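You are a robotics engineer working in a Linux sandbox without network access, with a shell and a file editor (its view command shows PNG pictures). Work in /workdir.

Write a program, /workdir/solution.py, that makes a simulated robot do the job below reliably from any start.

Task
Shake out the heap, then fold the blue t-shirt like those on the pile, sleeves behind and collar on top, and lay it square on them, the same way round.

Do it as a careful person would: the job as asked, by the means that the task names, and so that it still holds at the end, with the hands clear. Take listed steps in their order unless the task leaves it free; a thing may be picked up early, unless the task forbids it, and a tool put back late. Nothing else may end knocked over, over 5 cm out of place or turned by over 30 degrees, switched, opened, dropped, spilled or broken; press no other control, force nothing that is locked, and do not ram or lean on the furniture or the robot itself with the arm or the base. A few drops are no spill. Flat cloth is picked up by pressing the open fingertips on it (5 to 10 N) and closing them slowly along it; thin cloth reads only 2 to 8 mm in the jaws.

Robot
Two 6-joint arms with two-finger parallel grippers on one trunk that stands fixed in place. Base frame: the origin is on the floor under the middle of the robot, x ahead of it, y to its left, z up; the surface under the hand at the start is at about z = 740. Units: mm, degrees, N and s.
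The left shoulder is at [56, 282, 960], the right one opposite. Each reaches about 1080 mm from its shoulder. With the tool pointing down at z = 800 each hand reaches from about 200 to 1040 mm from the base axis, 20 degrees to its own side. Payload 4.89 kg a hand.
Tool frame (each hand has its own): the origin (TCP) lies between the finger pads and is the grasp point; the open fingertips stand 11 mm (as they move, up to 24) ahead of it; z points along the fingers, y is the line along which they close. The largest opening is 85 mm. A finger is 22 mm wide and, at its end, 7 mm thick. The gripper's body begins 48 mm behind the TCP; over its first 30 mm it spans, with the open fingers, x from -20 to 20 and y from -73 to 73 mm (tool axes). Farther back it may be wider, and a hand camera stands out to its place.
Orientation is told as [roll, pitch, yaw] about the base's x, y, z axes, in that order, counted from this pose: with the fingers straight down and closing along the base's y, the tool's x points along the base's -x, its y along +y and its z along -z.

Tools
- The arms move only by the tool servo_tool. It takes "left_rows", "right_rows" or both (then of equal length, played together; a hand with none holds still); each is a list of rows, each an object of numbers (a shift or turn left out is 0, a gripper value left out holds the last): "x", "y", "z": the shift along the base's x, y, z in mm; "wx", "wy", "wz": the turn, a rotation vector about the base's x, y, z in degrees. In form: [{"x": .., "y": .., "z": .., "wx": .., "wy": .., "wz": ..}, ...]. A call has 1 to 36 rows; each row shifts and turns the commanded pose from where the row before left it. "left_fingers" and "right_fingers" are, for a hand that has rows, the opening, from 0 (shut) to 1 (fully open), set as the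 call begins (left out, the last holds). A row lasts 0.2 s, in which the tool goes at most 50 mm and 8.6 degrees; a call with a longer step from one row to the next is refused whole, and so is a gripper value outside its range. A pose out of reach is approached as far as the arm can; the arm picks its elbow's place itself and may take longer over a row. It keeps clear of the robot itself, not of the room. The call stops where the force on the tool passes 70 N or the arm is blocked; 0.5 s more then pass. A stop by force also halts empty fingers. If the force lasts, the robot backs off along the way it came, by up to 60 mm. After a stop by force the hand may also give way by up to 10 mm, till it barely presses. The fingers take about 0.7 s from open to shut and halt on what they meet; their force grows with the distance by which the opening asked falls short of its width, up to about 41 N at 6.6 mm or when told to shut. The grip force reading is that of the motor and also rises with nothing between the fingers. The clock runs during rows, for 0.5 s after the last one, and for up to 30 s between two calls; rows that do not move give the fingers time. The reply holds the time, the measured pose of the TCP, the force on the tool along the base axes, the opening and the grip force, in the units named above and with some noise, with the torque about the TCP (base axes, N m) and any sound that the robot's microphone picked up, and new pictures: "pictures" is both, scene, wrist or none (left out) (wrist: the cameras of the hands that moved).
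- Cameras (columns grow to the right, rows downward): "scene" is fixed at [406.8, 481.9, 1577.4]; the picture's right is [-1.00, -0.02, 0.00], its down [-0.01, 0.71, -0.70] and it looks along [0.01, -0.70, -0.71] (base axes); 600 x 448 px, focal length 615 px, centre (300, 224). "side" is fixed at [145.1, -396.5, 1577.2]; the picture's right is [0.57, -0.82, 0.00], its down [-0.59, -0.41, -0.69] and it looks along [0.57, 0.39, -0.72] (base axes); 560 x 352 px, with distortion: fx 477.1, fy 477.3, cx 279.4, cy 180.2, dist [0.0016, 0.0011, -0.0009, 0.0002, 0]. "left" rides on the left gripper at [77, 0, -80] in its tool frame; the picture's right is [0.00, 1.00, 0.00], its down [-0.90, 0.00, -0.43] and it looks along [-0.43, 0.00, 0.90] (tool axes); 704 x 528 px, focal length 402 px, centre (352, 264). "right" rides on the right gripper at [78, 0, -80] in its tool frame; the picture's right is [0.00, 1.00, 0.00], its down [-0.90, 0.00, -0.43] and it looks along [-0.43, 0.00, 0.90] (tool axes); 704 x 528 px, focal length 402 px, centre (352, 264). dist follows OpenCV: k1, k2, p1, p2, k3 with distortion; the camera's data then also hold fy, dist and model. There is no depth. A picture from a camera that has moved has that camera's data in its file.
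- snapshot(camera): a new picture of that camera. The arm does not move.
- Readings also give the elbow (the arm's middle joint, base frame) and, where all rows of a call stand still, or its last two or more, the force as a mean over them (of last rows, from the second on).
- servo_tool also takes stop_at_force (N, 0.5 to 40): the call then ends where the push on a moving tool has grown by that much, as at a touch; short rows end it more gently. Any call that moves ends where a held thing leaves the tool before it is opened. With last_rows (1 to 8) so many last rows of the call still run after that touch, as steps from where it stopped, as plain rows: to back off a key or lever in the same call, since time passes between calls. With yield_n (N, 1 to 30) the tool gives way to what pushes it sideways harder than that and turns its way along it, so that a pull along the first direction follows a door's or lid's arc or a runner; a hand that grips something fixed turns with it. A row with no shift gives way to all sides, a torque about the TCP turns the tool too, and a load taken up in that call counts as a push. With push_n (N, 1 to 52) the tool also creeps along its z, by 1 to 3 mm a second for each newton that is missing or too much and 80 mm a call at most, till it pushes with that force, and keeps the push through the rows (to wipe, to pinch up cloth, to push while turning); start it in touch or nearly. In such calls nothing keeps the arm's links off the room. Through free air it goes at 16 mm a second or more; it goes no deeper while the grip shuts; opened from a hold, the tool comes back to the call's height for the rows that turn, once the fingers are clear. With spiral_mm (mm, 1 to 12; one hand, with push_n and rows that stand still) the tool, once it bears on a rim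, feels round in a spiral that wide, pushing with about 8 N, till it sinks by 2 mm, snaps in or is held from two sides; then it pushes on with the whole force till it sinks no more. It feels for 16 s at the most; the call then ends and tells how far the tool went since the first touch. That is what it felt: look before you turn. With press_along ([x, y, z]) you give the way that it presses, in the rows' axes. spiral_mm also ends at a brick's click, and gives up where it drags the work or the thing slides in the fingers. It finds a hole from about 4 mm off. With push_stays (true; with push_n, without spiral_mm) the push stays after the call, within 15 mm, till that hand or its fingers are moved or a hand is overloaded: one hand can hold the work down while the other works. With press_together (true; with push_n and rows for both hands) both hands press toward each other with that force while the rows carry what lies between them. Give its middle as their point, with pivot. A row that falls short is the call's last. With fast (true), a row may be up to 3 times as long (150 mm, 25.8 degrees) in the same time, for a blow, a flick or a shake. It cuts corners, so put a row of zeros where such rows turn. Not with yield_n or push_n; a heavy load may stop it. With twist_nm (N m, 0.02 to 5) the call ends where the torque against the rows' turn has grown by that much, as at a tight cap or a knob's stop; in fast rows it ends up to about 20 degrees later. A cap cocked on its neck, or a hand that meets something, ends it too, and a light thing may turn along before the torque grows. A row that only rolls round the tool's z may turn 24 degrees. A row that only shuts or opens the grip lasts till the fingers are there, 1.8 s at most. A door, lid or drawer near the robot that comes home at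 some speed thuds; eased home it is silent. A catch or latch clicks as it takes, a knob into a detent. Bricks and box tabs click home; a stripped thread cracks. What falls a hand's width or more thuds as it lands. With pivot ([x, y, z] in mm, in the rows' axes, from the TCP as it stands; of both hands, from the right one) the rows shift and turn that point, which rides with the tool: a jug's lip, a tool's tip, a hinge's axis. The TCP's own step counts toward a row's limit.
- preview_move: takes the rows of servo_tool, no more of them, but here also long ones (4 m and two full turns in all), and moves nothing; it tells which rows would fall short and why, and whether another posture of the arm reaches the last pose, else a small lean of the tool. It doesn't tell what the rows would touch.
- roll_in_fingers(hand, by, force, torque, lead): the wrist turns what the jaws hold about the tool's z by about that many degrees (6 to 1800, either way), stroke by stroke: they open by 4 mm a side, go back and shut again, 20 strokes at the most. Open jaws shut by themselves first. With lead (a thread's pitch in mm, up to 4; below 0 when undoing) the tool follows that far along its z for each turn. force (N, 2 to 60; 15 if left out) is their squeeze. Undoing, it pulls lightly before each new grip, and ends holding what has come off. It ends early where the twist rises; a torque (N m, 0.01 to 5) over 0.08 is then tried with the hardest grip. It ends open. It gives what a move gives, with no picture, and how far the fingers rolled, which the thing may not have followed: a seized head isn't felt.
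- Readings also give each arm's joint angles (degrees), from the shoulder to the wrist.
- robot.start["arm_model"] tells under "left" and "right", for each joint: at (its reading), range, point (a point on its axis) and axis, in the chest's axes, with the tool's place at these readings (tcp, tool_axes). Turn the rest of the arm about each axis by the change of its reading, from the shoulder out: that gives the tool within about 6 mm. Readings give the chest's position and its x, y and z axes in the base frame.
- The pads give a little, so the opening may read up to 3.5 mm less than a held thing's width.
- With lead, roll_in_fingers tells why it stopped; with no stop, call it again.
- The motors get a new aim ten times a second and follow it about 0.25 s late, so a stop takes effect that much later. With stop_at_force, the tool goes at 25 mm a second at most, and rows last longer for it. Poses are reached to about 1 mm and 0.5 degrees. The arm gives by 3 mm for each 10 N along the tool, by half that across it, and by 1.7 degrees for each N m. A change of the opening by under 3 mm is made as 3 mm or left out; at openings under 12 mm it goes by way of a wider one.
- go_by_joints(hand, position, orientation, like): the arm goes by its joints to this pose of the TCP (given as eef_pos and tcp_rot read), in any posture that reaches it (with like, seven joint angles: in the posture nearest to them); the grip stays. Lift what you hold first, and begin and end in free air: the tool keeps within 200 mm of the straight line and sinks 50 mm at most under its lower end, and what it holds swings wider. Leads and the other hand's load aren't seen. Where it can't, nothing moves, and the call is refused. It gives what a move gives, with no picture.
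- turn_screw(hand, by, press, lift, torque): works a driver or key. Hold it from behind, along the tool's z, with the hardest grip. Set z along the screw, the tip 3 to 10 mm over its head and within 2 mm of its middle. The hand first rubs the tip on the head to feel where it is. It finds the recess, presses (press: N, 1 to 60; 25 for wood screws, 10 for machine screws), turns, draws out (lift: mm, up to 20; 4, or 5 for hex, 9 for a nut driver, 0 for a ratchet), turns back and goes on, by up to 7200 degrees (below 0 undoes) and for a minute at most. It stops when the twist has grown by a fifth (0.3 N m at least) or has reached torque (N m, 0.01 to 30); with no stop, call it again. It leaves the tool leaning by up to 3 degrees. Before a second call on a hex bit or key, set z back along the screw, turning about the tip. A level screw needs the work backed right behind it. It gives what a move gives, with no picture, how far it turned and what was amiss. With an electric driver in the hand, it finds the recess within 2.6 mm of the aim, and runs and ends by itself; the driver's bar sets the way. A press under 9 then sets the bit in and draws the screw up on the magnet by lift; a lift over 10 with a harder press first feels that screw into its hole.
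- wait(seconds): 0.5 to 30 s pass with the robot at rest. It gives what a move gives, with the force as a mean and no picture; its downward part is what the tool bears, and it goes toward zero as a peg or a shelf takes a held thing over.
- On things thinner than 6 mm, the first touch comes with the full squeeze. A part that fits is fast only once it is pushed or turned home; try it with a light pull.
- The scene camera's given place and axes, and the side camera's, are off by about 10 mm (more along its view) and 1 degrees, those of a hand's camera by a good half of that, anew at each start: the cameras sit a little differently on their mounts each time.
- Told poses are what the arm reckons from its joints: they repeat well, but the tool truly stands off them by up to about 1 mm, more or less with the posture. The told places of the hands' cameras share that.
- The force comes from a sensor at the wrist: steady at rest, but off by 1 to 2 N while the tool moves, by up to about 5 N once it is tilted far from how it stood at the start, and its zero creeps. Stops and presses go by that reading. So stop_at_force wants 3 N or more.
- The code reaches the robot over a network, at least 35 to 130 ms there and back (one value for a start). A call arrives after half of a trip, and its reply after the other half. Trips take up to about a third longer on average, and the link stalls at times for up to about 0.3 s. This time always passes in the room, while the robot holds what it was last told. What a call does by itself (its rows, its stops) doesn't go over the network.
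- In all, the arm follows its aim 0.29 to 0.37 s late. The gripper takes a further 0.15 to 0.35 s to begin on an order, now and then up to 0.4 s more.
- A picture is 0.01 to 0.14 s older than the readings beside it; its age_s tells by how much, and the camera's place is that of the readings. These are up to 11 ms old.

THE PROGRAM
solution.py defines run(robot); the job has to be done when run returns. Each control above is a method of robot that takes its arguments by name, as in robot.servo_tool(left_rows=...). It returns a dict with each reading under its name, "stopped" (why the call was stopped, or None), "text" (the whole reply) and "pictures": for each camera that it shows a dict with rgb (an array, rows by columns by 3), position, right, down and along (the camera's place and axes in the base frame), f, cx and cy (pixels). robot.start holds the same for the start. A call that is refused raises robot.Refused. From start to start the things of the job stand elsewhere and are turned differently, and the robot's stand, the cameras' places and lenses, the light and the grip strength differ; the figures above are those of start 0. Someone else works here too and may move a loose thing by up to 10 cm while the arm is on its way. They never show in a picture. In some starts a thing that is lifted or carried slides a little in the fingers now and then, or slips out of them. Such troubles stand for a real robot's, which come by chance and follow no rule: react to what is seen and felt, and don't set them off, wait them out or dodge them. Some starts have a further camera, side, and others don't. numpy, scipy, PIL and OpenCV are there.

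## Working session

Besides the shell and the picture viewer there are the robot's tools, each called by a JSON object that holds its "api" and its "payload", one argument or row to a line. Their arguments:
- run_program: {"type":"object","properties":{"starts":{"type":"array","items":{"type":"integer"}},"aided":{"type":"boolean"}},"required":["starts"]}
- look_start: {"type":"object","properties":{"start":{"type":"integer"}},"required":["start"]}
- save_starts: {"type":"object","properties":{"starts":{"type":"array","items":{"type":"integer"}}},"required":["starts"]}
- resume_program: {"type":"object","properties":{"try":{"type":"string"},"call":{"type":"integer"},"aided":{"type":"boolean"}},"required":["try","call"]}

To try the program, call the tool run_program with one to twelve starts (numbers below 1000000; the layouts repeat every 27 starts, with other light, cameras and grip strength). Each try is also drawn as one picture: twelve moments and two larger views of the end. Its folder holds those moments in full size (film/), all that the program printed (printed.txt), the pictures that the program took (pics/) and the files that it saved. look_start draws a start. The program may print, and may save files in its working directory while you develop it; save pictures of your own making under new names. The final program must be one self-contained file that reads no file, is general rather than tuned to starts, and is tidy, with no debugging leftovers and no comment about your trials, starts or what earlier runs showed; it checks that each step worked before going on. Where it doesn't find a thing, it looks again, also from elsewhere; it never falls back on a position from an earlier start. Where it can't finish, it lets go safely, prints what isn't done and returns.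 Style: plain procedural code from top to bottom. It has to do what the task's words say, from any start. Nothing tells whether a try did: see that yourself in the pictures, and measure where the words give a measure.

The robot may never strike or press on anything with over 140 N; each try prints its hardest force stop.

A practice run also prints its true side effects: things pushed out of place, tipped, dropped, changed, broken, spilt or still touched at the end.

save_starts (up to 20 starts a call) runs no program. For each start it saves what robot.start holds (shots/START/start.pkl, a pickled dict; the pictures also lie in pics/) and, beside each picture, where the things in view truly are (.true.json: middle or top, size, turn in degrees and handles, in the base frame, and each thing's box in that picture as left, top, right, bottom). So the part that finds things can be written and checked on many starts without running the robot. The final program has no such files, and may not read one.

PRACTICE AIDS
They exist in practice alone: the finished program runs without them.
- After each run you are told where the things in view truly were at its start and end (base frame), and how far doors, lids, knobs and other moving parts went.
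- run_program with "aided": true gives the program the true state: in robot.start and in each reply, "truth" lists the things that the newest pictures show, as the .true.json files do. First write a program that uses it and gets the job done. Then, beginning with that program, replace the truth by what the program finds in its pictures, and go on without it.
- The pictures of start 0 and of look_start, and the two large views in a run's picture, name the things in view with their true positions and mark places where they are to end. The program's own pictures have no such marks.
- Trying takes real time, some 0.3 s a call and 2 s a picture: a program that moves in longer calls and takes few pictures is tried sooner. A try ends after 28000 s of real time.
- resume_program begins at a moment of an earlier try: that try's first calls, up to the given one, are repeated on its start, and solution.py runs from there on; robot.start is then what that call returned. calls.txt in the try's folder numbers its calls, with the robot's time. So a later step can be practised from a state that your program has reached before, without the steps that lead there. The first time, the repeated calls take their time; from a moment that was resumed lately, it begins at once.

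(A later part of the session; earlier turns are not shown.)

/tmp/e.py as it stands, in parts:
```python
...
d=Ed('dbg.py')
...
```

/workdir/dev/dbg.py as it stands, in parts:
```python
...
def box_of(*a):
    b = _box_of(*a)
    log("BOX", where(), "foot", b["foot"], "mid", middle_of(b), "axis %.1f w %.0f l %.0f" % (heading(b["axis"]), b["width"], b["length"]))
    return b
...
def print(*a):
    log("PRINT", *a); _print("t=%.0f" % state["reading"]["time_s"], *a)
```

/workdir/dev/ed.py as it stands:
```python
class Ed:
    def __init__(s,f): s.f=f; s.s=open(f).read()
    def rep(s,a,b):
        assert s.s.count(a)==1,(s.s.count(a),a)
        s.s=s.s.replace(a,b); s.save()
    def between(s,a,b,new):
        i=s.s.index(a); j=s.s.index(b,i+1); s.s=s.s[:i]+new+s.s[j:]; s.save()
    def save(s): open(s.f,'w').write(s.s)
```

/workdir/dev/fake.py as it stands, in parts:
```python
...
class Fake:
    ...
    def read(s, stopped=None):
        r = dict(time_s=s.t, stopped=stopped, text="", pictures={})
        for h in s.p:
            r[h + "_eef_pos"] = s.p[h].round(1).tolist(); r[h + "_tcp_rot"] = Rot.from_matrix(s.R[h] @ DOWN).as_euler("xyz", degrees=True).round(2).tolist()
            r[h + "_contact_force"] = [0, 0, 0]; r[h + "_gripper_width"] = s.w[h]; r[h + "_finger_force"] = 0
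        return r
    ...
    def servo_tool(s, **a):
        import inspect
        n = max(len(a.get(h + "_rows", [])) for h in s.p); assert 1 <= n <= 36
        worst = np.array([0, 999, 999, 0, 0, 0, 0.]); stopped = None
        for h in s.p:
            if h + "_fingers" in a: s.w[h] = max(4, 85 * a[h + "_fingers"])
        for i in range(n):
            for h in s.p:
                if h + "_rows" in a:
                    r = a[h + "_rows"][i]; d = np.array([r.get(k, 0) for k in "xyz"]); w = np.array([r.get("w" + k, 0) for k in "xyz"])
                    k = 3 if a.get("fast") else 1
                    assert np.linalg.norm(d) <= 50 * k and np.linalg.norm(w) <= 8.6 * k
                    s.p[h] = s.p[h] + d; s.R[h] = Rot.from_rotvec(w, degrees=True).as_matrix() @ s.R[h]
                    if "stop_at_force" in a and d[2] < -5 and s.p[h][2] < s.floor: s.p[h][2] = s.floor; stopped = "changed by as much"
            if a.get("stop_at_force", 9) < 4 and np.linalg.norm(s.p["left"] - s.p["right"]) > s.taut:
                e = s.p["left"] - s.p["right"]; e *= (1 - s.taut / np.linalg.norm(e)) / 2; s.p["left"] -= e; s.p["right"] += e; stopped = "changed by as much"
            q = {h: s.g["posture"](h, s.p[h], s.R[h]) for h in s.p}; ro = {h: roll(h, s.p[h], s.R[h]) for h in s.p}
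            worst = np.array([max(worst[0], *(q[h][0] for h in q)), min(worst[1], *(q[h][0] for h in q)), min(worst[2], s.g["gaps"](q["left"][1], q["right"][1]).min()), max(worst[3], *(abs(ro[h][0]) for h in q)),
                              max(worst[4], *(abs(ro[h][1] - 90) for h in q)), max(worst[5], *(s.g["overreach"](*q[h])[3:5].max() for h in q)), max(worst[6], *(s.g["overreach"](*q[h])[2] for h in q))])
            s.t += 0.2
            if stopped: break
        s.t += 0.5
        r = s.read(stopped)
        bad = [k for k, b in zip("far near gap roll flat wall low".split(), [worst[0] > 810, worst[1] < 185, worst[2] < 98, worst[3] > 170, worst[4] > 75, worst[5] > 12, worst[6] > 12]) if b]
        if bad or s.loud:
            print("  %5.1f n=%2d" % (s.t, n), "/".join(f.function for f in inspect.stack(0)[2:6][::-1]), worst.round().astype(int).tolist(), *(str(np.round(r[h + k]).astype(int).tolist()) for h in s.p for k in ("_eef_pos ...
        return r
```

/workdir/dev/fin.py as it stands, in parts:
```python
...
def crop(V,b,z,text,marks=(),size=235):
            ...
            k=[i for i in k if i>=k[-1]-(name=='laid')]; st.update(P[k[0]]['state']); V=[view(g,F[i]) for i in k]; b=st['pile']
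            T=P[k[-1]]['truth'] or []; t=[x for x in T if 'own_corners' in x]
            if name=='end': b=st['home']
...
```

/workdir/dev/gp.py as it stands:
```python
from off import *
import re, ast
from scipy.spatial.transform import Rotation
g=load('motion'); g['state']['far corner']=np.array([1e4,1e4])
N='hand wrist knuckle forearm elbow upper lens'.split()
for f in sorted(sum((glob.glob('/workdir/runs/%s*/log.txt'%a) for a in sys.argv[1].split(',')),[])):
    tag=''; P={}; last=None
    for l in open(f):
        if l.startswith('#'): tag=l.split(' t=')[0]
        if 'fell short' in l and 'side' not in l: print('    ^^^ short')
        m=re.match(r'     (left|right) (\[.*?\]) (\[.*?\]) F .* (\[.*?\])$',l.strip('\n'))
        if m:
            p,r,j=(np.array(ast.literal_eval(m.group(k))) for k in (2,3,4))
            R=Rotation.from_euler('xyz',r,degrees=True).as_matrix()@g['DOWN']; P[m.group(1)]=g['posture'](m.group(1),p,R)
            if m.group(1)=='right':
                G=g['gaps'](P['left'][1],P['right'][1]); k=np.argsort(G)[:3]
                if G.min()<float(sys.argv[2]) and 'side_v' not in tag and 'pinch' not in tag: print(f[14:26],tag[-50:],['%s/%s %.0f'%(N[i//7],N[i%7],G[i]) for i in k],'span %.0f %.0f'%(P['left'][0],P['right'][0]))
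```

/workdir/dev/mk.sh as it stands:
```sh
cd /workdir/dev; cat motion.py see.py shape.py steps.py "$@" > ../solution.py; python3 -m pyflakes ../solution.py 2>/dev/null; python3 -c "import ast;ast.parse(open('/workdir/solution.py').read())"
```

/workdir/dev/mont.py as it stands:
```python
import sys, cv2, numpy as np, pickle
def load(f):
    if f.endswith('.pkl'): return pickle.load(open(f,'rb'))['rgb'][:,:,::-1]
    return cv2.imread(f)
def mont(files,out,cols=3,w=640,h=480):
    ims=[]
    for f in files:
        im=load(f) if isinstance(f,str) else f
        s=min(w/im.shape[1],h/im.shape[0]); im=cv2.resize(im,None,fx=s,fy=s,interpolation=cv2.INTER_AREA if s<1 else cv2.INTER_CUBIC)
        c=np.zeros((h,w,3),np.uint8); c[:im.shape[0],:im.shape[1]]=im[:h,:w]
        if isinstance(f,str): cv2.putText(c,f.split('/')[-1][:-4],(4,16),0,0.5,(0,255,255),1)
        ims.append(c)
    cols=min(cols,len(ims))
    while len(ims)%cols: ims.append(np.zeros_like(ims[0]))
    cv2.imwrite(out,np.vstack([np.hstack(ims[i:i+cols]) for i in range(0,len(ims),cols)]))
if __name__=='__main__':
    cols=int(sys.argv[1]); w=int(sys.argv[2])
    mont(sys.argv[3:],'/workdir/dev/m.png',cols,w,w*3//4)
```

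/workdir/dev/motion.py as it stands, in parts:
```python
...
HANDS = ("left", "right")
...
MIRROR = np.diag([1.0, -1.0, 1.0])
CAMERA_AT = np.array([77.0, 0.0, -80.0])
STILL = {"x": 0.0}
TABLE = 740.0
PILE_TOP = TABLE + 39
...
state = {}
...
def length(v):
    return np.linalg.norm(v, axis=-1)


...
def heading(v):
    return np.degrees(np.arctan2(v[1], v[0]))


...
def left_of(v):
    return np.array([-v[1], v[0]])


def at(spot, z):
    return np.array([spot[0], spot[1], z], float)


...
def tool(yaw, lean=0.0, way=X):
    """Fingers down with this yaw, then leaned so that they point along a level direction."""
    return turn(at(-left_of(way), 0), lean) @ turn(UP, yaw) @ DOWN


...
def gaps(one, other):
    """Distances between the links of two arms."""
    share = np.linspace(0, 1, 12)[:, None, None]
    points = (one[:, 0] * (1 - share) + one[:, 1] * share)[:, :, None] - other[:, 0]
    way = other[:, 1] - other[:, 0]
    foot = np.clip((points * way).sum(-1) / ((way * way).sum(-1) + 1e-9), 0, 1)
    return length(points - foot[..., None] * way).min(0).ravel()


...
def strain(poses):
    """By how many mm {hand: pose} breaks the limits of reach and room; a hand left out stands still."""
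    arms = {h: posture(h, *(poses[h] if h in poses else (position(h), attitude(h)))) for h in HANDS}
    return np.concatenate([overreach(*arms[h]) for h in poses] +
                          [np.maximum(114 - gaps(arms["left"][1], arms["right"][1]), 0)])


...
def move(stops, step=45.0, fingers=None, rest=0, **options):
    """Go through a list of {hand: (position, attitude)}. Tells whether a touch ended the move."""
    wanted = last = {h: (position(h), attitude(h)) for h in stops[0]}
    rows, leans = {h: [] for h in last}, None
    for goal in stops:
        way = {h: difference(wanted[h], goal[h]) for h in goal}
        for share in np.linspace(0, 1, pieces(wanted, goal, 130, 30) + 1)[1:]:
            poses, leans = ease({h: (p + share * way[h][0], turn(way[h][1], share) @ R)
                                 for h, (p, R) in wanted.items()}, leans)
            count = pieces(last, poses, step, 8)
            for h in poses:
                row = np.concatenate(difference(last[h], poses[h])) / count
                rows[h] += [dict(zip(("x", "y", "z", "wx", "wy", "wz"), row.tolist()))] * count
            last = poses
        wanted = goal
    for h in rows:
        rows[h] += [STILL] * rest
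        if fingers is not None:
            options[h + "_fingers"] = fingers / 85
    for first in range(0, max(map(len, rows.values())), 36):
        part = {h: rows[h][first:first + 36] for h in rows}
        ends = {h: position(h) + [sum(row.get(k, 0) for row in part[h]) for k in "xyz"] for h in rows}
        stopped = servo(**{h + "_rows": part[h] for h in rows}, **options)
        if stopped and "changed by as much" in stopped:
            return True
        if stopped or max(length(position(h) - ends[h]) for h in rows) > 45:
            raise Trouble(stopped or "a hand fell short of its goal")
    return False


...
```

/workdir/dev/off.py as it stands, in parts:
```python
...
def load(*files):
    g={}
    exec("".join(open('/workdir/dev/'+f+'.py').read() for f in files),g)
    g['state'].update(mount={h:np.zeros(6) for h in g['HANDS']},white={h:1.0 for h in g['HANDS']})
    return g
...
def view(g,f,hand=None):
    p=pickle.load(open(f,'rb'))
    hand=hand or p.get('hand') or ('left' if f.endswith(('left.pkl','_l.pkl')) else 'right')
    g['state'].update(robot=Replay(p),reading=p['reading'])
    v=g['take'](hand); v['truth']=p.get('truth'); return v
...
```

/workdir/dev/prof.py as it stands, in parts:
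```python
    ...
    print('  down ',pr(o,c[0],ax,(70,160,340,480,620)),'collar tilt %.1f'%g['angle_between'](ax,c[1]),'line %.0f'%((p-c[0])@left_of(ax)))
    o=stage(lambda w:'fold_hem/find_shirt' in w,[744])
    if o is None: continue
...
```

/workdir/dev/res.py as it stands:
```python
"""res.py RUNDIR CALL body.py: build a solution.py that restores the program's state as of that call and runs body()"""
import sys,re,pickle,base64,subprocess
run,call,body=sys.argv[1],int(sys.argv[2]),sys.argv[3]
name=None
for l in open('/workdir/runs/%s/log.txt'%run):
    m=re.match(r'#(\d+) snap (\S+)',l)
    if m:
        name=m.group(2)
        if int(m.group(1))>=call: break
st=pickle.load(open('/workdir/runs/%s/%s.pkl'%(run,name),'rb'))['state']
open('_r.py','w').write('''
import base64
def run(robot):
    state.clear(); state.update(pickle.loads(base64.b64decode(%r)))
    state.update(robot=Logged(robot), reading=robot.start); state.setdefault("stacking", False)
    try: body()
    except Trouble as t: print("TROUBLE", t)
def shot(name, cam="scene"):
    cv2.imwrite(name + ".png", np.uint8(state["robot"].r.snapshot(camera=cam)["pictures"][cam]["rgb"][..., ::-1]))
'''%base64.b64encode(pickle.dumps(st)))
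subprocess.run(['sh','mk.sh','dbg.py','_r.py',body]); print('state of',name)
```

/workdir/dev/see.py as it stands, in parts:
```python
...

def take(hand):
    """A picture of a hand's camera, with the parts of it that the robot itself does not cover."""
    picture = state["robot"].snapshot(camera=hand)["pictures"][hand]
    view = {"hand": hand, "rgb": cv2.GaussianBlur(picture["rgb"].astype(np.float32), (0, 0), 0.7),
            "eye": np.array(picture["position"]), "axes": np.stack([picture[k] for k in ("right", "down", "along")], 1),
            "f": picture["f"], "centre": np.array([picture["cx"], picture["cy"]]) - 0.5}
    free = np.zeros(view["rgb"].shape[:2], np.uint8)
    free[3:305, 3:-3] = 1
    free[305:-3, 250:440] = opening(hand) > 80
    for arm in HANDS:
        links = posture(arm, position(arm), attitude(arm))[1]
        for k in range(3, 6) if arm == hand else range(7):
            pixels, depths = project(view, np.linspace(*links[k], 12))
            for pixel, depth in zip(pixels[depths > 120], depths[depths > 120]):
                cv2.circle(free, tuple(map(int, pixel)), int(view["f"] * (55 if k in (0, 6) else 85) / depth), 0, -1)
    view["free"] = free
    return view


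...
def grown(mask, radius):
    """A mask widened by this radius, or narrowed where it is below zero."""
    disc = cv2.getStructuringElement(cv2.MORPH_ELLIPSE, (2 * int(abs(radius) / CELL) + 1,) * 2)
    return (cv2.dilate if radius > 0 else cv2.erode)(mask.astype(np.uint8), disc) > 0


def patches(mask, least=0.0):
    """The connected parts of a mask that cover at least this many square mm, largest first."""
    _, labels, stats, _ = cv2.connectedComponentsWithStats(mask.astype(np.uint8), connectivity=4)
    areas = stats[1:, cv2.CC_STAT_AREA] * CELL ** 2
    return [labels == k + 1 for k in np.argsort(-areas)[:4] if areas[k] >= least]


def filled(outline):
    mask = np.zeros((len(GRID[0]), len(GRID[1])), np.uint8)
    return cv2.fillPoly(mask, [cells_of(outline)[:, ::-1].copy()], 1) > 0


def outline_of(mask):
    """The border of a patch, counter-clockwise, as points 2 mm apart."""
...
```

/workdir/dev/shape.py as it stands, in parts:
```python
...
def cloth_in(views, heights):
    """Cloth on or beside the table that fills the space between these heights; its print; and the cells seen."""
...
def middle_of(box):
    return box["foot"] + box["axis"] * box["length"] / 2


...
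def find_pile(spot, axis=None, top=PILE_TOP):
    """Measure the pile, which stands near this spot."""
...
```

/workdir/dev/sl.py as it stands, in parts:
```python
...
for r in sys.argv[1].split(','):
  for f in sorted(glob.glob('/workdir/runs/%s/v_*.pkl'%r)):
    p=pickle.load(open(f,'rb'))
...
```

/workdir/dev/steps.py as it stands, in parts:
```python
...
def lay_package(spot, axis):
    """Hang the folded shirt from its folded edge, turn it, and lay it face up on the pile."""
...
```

View /workdir/dev/m.png

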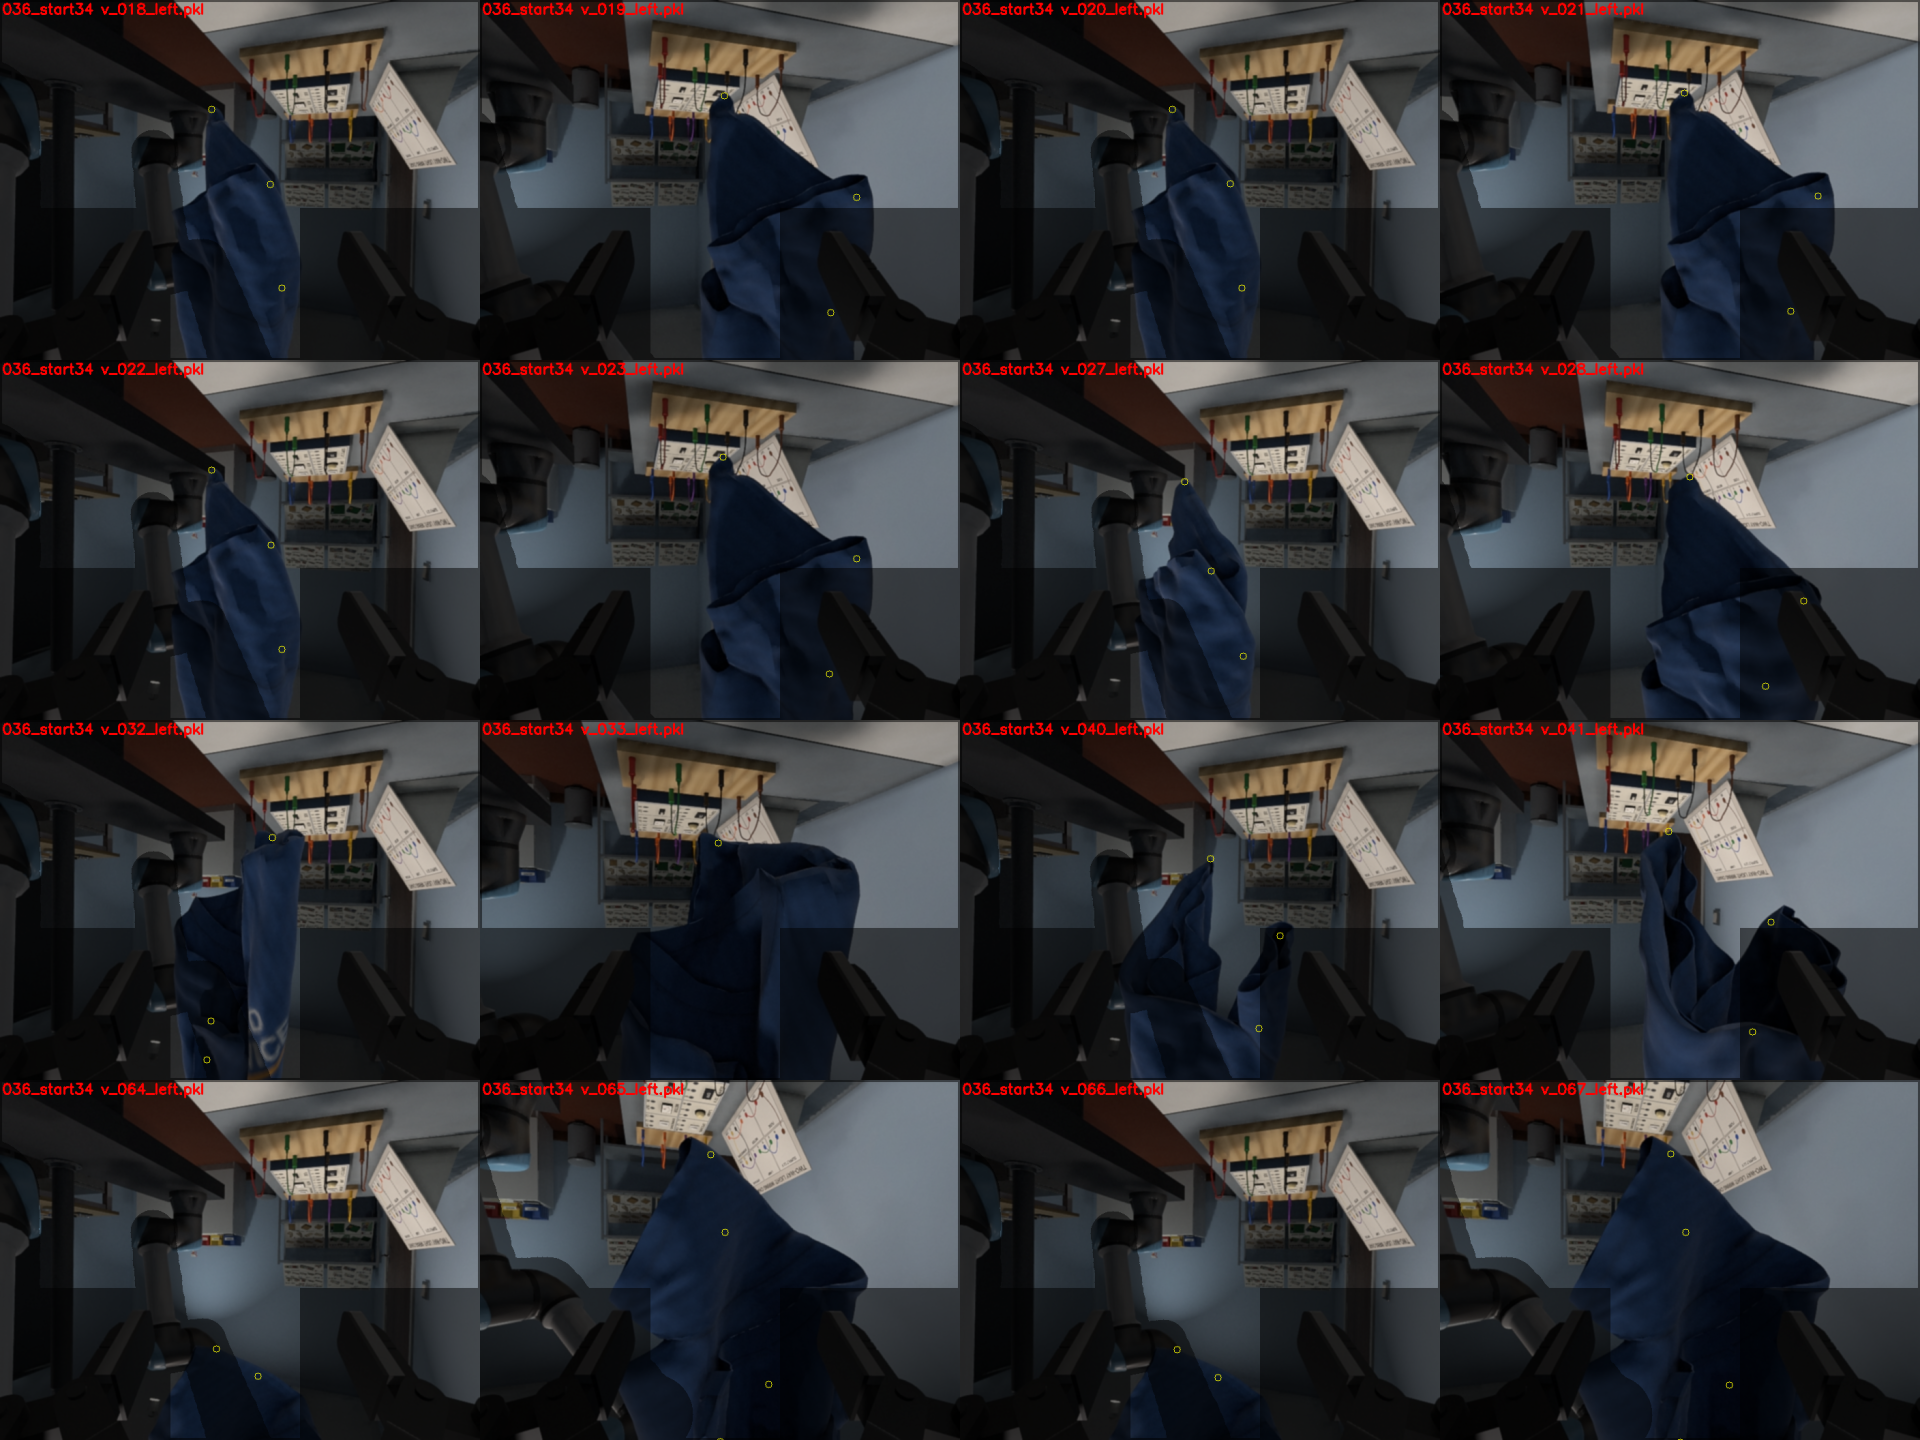

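```bash
cd /workdir/dev; for f in motion see shape steps; do cp $f.py old/${f}_036.py; done
python3 - <<'E'
from ed import Ed
e=Ed('motion.py')
e.rep('CAMERA_AT = np.array([77.0, 0.0, -80.0])\n','CAMERA_AT = np.array([77.0, 0.0, -80.0])\nLINK_RADII = np.array([57, 57, 57, 57, 78, 78, 57])\n')
e.rep('"""Distances between the links of two arms."""','"""The room between each link of one arm and each link of the other."""')
e.rep('return length(points - foot[..., None] * way).min(0).ravel()','return (length(points - foot[..., None] * way).min(0) - LINK_RADII - LINK_RADII[:, None]).ravel()')
e.rep('np.maximum(114 - gaps(arms["left"][1], arms["right"][1]), 0)','np.maximum(-gaps(arms["left"][1], arms["right"][1]), 0)')
e.rep('''    for goal in stops:
        way =''','''    for goal in stops:
        goal = {h: (np.minimum(p, at(state["far corner"] - 55, np.inf)), R) for h, (p, R) in goal.items()}
        way =''')
e=Ed('see.py')
e.rep('''def take(hand):
    """A picture of a hand's camera, with the parts of it that the robot itself does not cover."""''','''def take(hand, arms=HANDS):
    """A picture of a hand's camera, with the parts of it that the fingers and these arms do not cover."""''')
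e.rep('    for arm in HANDS:\n        links','    for arm in arms:\n        links')
e=Ed('fake.py'); e.rep('worst[2] < 98','worst[2] < -12')
e=Ed('gp.py')
E
cat > b3.py <<'E'
def note(name):
    pile = state["pile"]
    b = find_pile(middle_of(pile), pile["axis"], PILE_TOP + 12); o = b["outline"]
    al, be = (o - pile["foot"]) @ pile["axis"], (o - pile["foot"]) @ left_of(pile["axis"])
    print(name, "along %.0f %.0f" % (al.min(), al.max()), " ".join("%d: %.0f %.0f |" % (a, be[abs(al - a) < 25].max(), be[abs(al - a) < 25].min()) for a in (40, 120, 200, 280)))
    return b
def pat(side, ahead, gap=4, z=42):
    pile = state["pile"]; normal = -side * left_of(pile["axis"])
    spot = pile["foot"] + ahead * pile["axis"] - (pile["width"] / 2 + 11 + gap) * normal
    R = tool((heading(normal) + 135) % 180 - 135)
    move([{"left": (at(spot - 60 * normal, TABLE + h), R)} for h in (190, z)], fingers=85)
    move([{"left": (at(spot - d * normal, TABLE + h), R)} for d, h in ((0, z), (30, z), (30, 190))], step=16)
def body():
    lay_package(np.array([445.0, -190.0]), -Y)
    note("laid")
    pat(1, 270); note("pat left")
    pat(-1, 270); note("pat right")
    pat(1, 270, -3); note("pat left deeper")
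E
python3 res.py 036_start49 123 b3.py; grep -n '^#12[0-4]' ../runs/036_start49/log.txt | cut -c1-150
```

```text
state of v_036_left
309:#120 fold_and_stack/stack/draw_pile/find_pile/look t=239.1 real=1108 
312:#121 snap v_035_left fold_and_stack/stack/draw_pile/find_pile/look [([[416.0, -330.0, 745.0], [516.0, -325.0, 749.0], [380.0, -209.0, 756.0], [524
315:#122 stack/lay_package/find_package/find_shirt/look t=241.8 real=1110 
318:#123 snap v_036_left fold_and_stack/stack/lay_package/find_package/find_shirt/look [([[416.0, -330.0, 745.0], [516.0, -325.0, 749.0], [380.0, -209
319:#124 snap v_037_right fold_and_stack/stack/lay_package/find_package/find_shirt/look [([[416.0, -330.0, 745.0], [516.0, -325.0, 749.0], [380.0, -20
```

{"api": "resume_program", "payload": {
  "try": "036_start49",
  "call": 121,
  "aided": true
}}

```text
start 49: the program ran to its end; ended at 313 s after 31 calls; force stops 0; side effects: tee pile was pushed out of place; picture: runs/040_start49/film.png
truly, at the start (base frame, mm): blue t-shirt middle [511.0, -23.0, 784.0], its own corners (two of the hem, then the upper outer ends) [[418.0, -5.0, 744.0], [527.0, -8.0, 742.0], [399.0, -125.0, 752.0], [462.0, 54.0, 741.0]], the middle of its top edge [609.0, -84.0, 744.0], 12% lying open
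truly, at the end (base frame, mm): blue t-shirt middle [606.0, 191.0, 793.0], its own corners (two of the hem, then the upper outer ends) [[725.0, 241.0, 789.0], [700.0, 82.0, 800.0], [690.0, 201.0, 795.0], [707.0, 158.0, 800.0]], the middle of its top edge [787.0, 199.0, 781.0], 28% lying open
t=280 laid along -6 364 40: 137 -133 | 120: 145 -135 | 200: 160 -135 | 280: 169 -131 |
t=291 pat left along -4 363 40: 136 -133 | 120: 144 -135 | 200: 151 -137 | 280: 161 -135 |
t=301 pat right along -4 363 40: 136 -133 | 120: 144 -135 | 200: 151 -138 | 280: 161 -135 |
t=313 pat left deeper along -4 360 40: 133 -137 | 120: 139 -141 | 200: 143 -147 | 280: 153 -143 |
```

```bash
cd /workdir/dev; cat > stk.py <<'E'
"""stk.py RUN [substr]: every find_pile view, cropped round the stored pile"""
from off import *
src=open('fin.py').read(); exec(src[src.index("g=load"):src.index("ims=[]")])
ims=[]
for r in sys.argv[1].split(','):
  for f in sorted(glob.glob('/workdir/runs/%s/v_*.pkl'%r)):
    p=pickle.load(open(f,'rb'))
    if (sys.argv[2] if len(sys.argv)>2 else 'find_pile') not in p['where']: continue
    st.update(p['state']); t=[x for x in p['truth'] or [] if 'own_corners' in x]
    ims.append(crop([view(g,f)],st['pile'],793,'%s %s'%(f[-14:-9],t[0]['top_z'] if t else ''),t[0]['corners']+[t[0]['neck']] if t else ()))
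mont(ims,'/workdir/dev/m.png',4,400,470)
E
python3 stk.py 040_start49; grep -A2 'body/pat' ../runs/040_start49/log.txt | grep -v right | cut -c1-130
```

```text
#20 body/pat t=284.0 real=198 
     left [714.5, 401.8, 782.0] [0.1, 0.0, -89.9] F [0.4, -0.1, -0.6] w 85.1 0.1 [-10.2, 37.6, 0.0, 96.5, 134.1, 90.0, -100.1]
#21 body/pat t=287.9 real=206 
     left [713.7, 371.3, 929.8] [0.1, 0.0, -89.9] F [0.0, -1.2, -1.7] w 85.1 0.1 [-7.5, 26.2, 0.0, 89.4, 115.7, 90.0, -97.4]
--
#24 body/pat t=294.8 real=211 
     left [714.2, -19.0, 781.7] [0.1, -0.1, -89.8] F [-0.1, -0.1, -0.8] w 85.1 0.1 [24.1, 52.4, 0.0, 67.7, 120.1, 89.9, -65.8]
#25 body/pat t=298.6 real=216 
     left [714.7, 11.6, 929.5] [0.0, 0.2, -90.3] F [0.1, -0.8, -0.8] w 85.1 0.0 [22.0, 41.7, 0.0, 63.8, 105.4, 90.2, -68.3]
--
#28 body/pat t=305.7 real=221 
     left [712.7, 394.1, 782.1] [0.1, 0.0, -90.1] F [0.1, 0.1, -0.6] w 85.1 0.0 [-9.6, 37.4, 0.0, 96.8, 134.3, 90.0, -99.7]
#29 body/pat t=309.5 real=229 
     left [713.6, 363.6, 930.4] [0.1, 0.0, -90.1] F [-0.3, -0.2, -1.3] w 85.1 0.0 [-6.8, 26.3, 0.0, 89.3, 115.7, 90.0, -96.9]
```

View /workdir/dev/m.png

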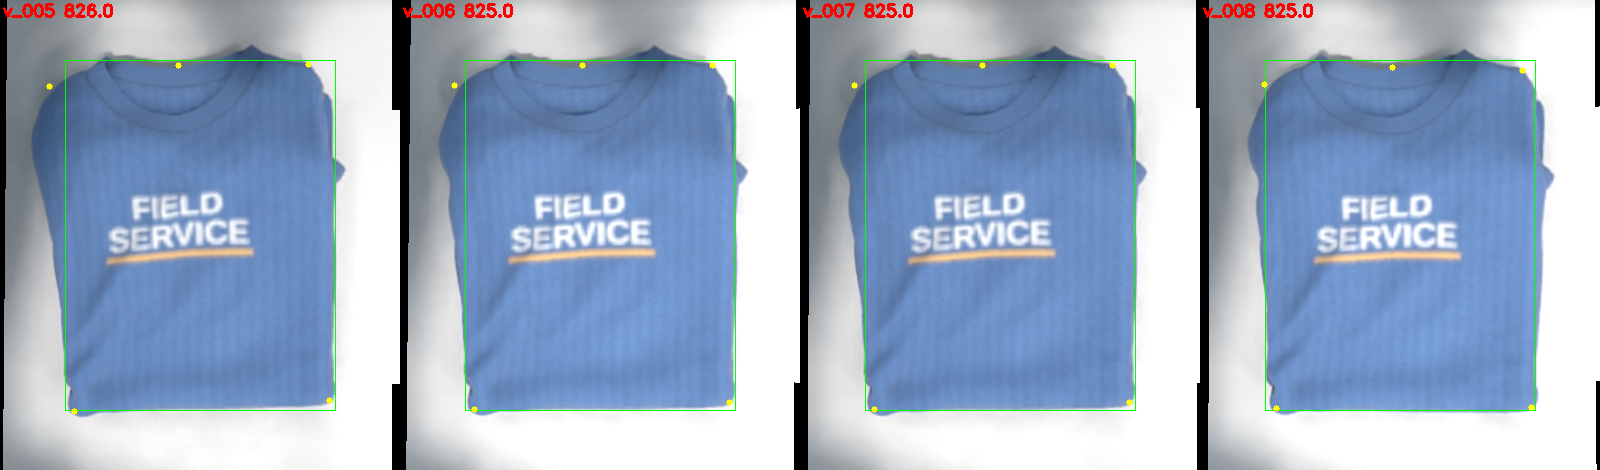

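```bash
cd /workdir/dev; cat > strips.py <<'E'
"""strips.py RUNS: the strip before the hem fold and the package after"""
from off import *
src=open('fin.py').read(); exec(src[src.index("g=load"):src.index("ims=[]")])
ims=[]
for r in sys.argv[1:]:
  for r in sorted(glob.glob('/workdir/runs/'+r)):
    F=sorted(glob.glob(r+'/v_*.pkl')); P=[pickle.load(open(f,'rb')) for f in F]; W=[p['where'] for p in P]; s=r.split('/')[-1].replace('start','')
    for key in ('fold_hem/find_shirt','find_package'):
        j=[i for i in range(len(W)) if key in W[i]][:2]
        if not j: ims.append(np.zeros((10,10,3),np.uint8)); continue
        st.update(P[j[-1]]['state']); V=[view(g,F[i]) for i in j]
        cl=cloth_in(V,[748])[0]&~grown(filled(st['pile']['outline']),10); o=outline_of(patches(cl)[0]); b=box_of(o,-Y)
        t=[x for x in P[j[-1]]['truth'] or [] if 'own_corners' in x]
        ims.append(crop(V,b,750,'%s %.0fx%.0f ax %.1f'%(s,b['width'],b['length'],heading(b['axis'])),t[0]['own_corners'] if t else (),size=370))
mont(ims,'/workdir/dev/m.png',6,320,592)
E
python3 strips.py 036_start49 036_start44 036_start35 036_start27 035_start18 035_start22
```

```text
(no output)
```

View /workdir/dev/m.png

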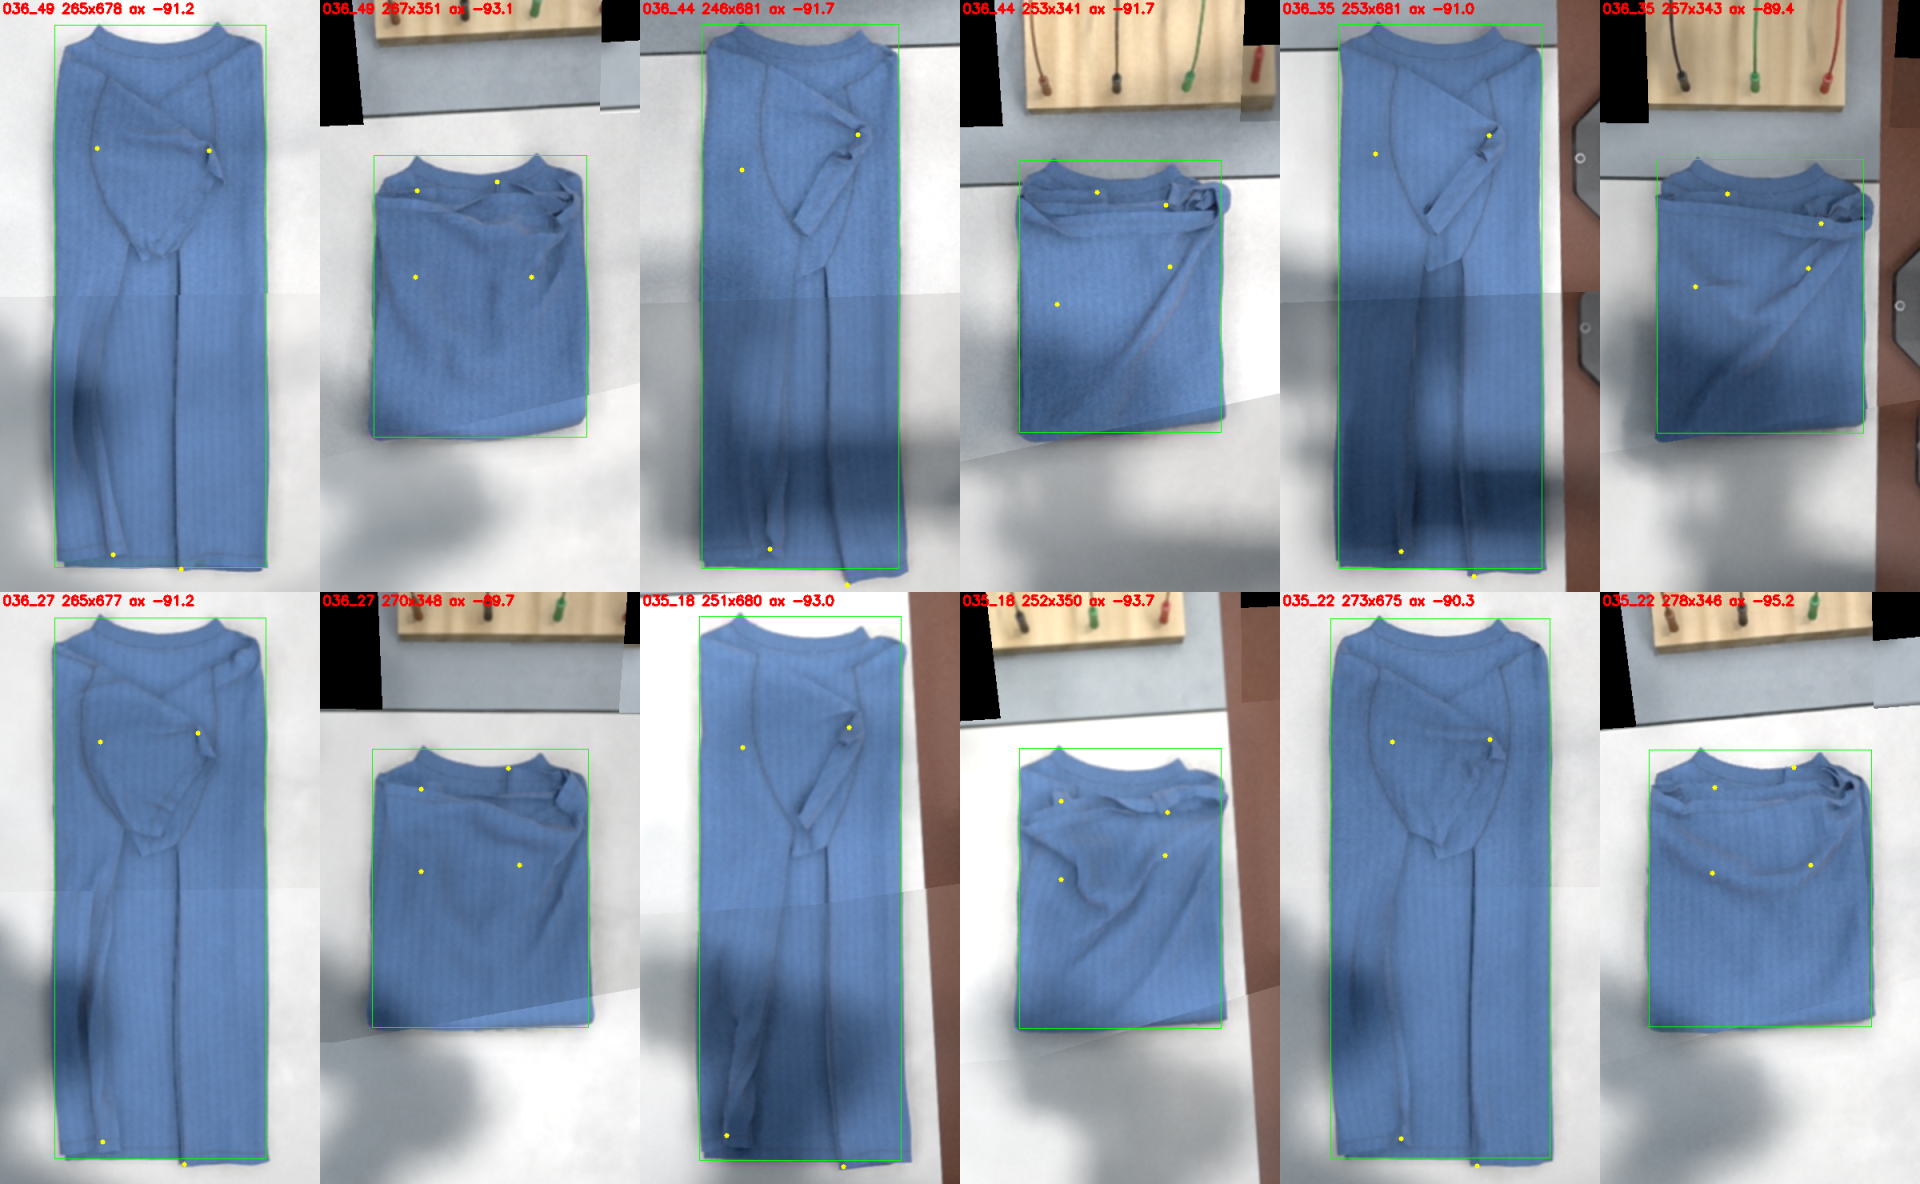

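```bash
cd /workdir/dev; python3 - <<'E'
import pickle,glob,json
p=pickle.load(open('/workdir/runs/040_start49/v_008_left.pkl','rb'))
for t in p['truth']: print(t)
print(p['state']['pile']['width'],p['state']['pile']['length'],p['state']['pile']['foot'])
print(open(glob.glob('/workdir/shots/22/pics/*scene.true.json')[0]).read()[:2500])
E
```

```text
{'name': 'blue t-shirt', 'centre': [606.0, 191.0, 793.0], 'corners': [[446.0, 315.0, 797.0], [448.0, 60.0, 787.0], [785.0, 69.0, 789.0], [770.0, 327.0, 776.0]], 'top_z': 825.0, 'own_corners': [[725.0, 241.0, 789.0], [700.0, 82.0, 800.0], [690.0, 201.0, 795.0], [707.0, 158.0, 800.0]], 'lies_open': 0.28, 'neck': [787.0, 199.0, 781.0]}
269.947421701509 350.82865609490636 [444.06414599 190.92844274]
{"time_s": 0.0, "things": [{"name": "blue t-shirt", "centre": [511.0, -23.0, 784.0], "corners": [[409.0, -147.0, 747.0], [597.0, -123.0, 749.0], [593.0, 32.0, 801.0], [444.0, 70.0, 743.0]], "top_z": 884.0, "own_corners": [[418.0, -5.0, 744.0], [527.0, -8.0, 742.0], [399.0, -125.0, 752.0], [462.0, 54.0, 741.0]], "lies_open": 0.12, "neck": [609.0, -84.0, 744.0], "box": [219, 269, 373, 408]}, {"name": "folded blue t-shirt", "centre": [412.0, 550.0, 769.0], "size": [286.0, 372.0, 20.0], "yaw": -89.0, "tilt": 0, "foot_top_z": [760.0, 779.0]}, {"name": "folded blue t-shirt", "centre": [429.0, 554.0, 749.0], "size": [286.0, 372.0, 20.0], "yaw": -92.0, "tilt": 0, "foot_top_z": [736.0, 762.0]}]}
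```

```bash
cd /workdir/dev; python3 - <<'E'
from mont import mont
mont(['/workdir/runs/039_start49/h%d.png'%k for k in range(6)],'/workdir/dev/m.png',1,1400,348)
E
```

```text
(no output)
```

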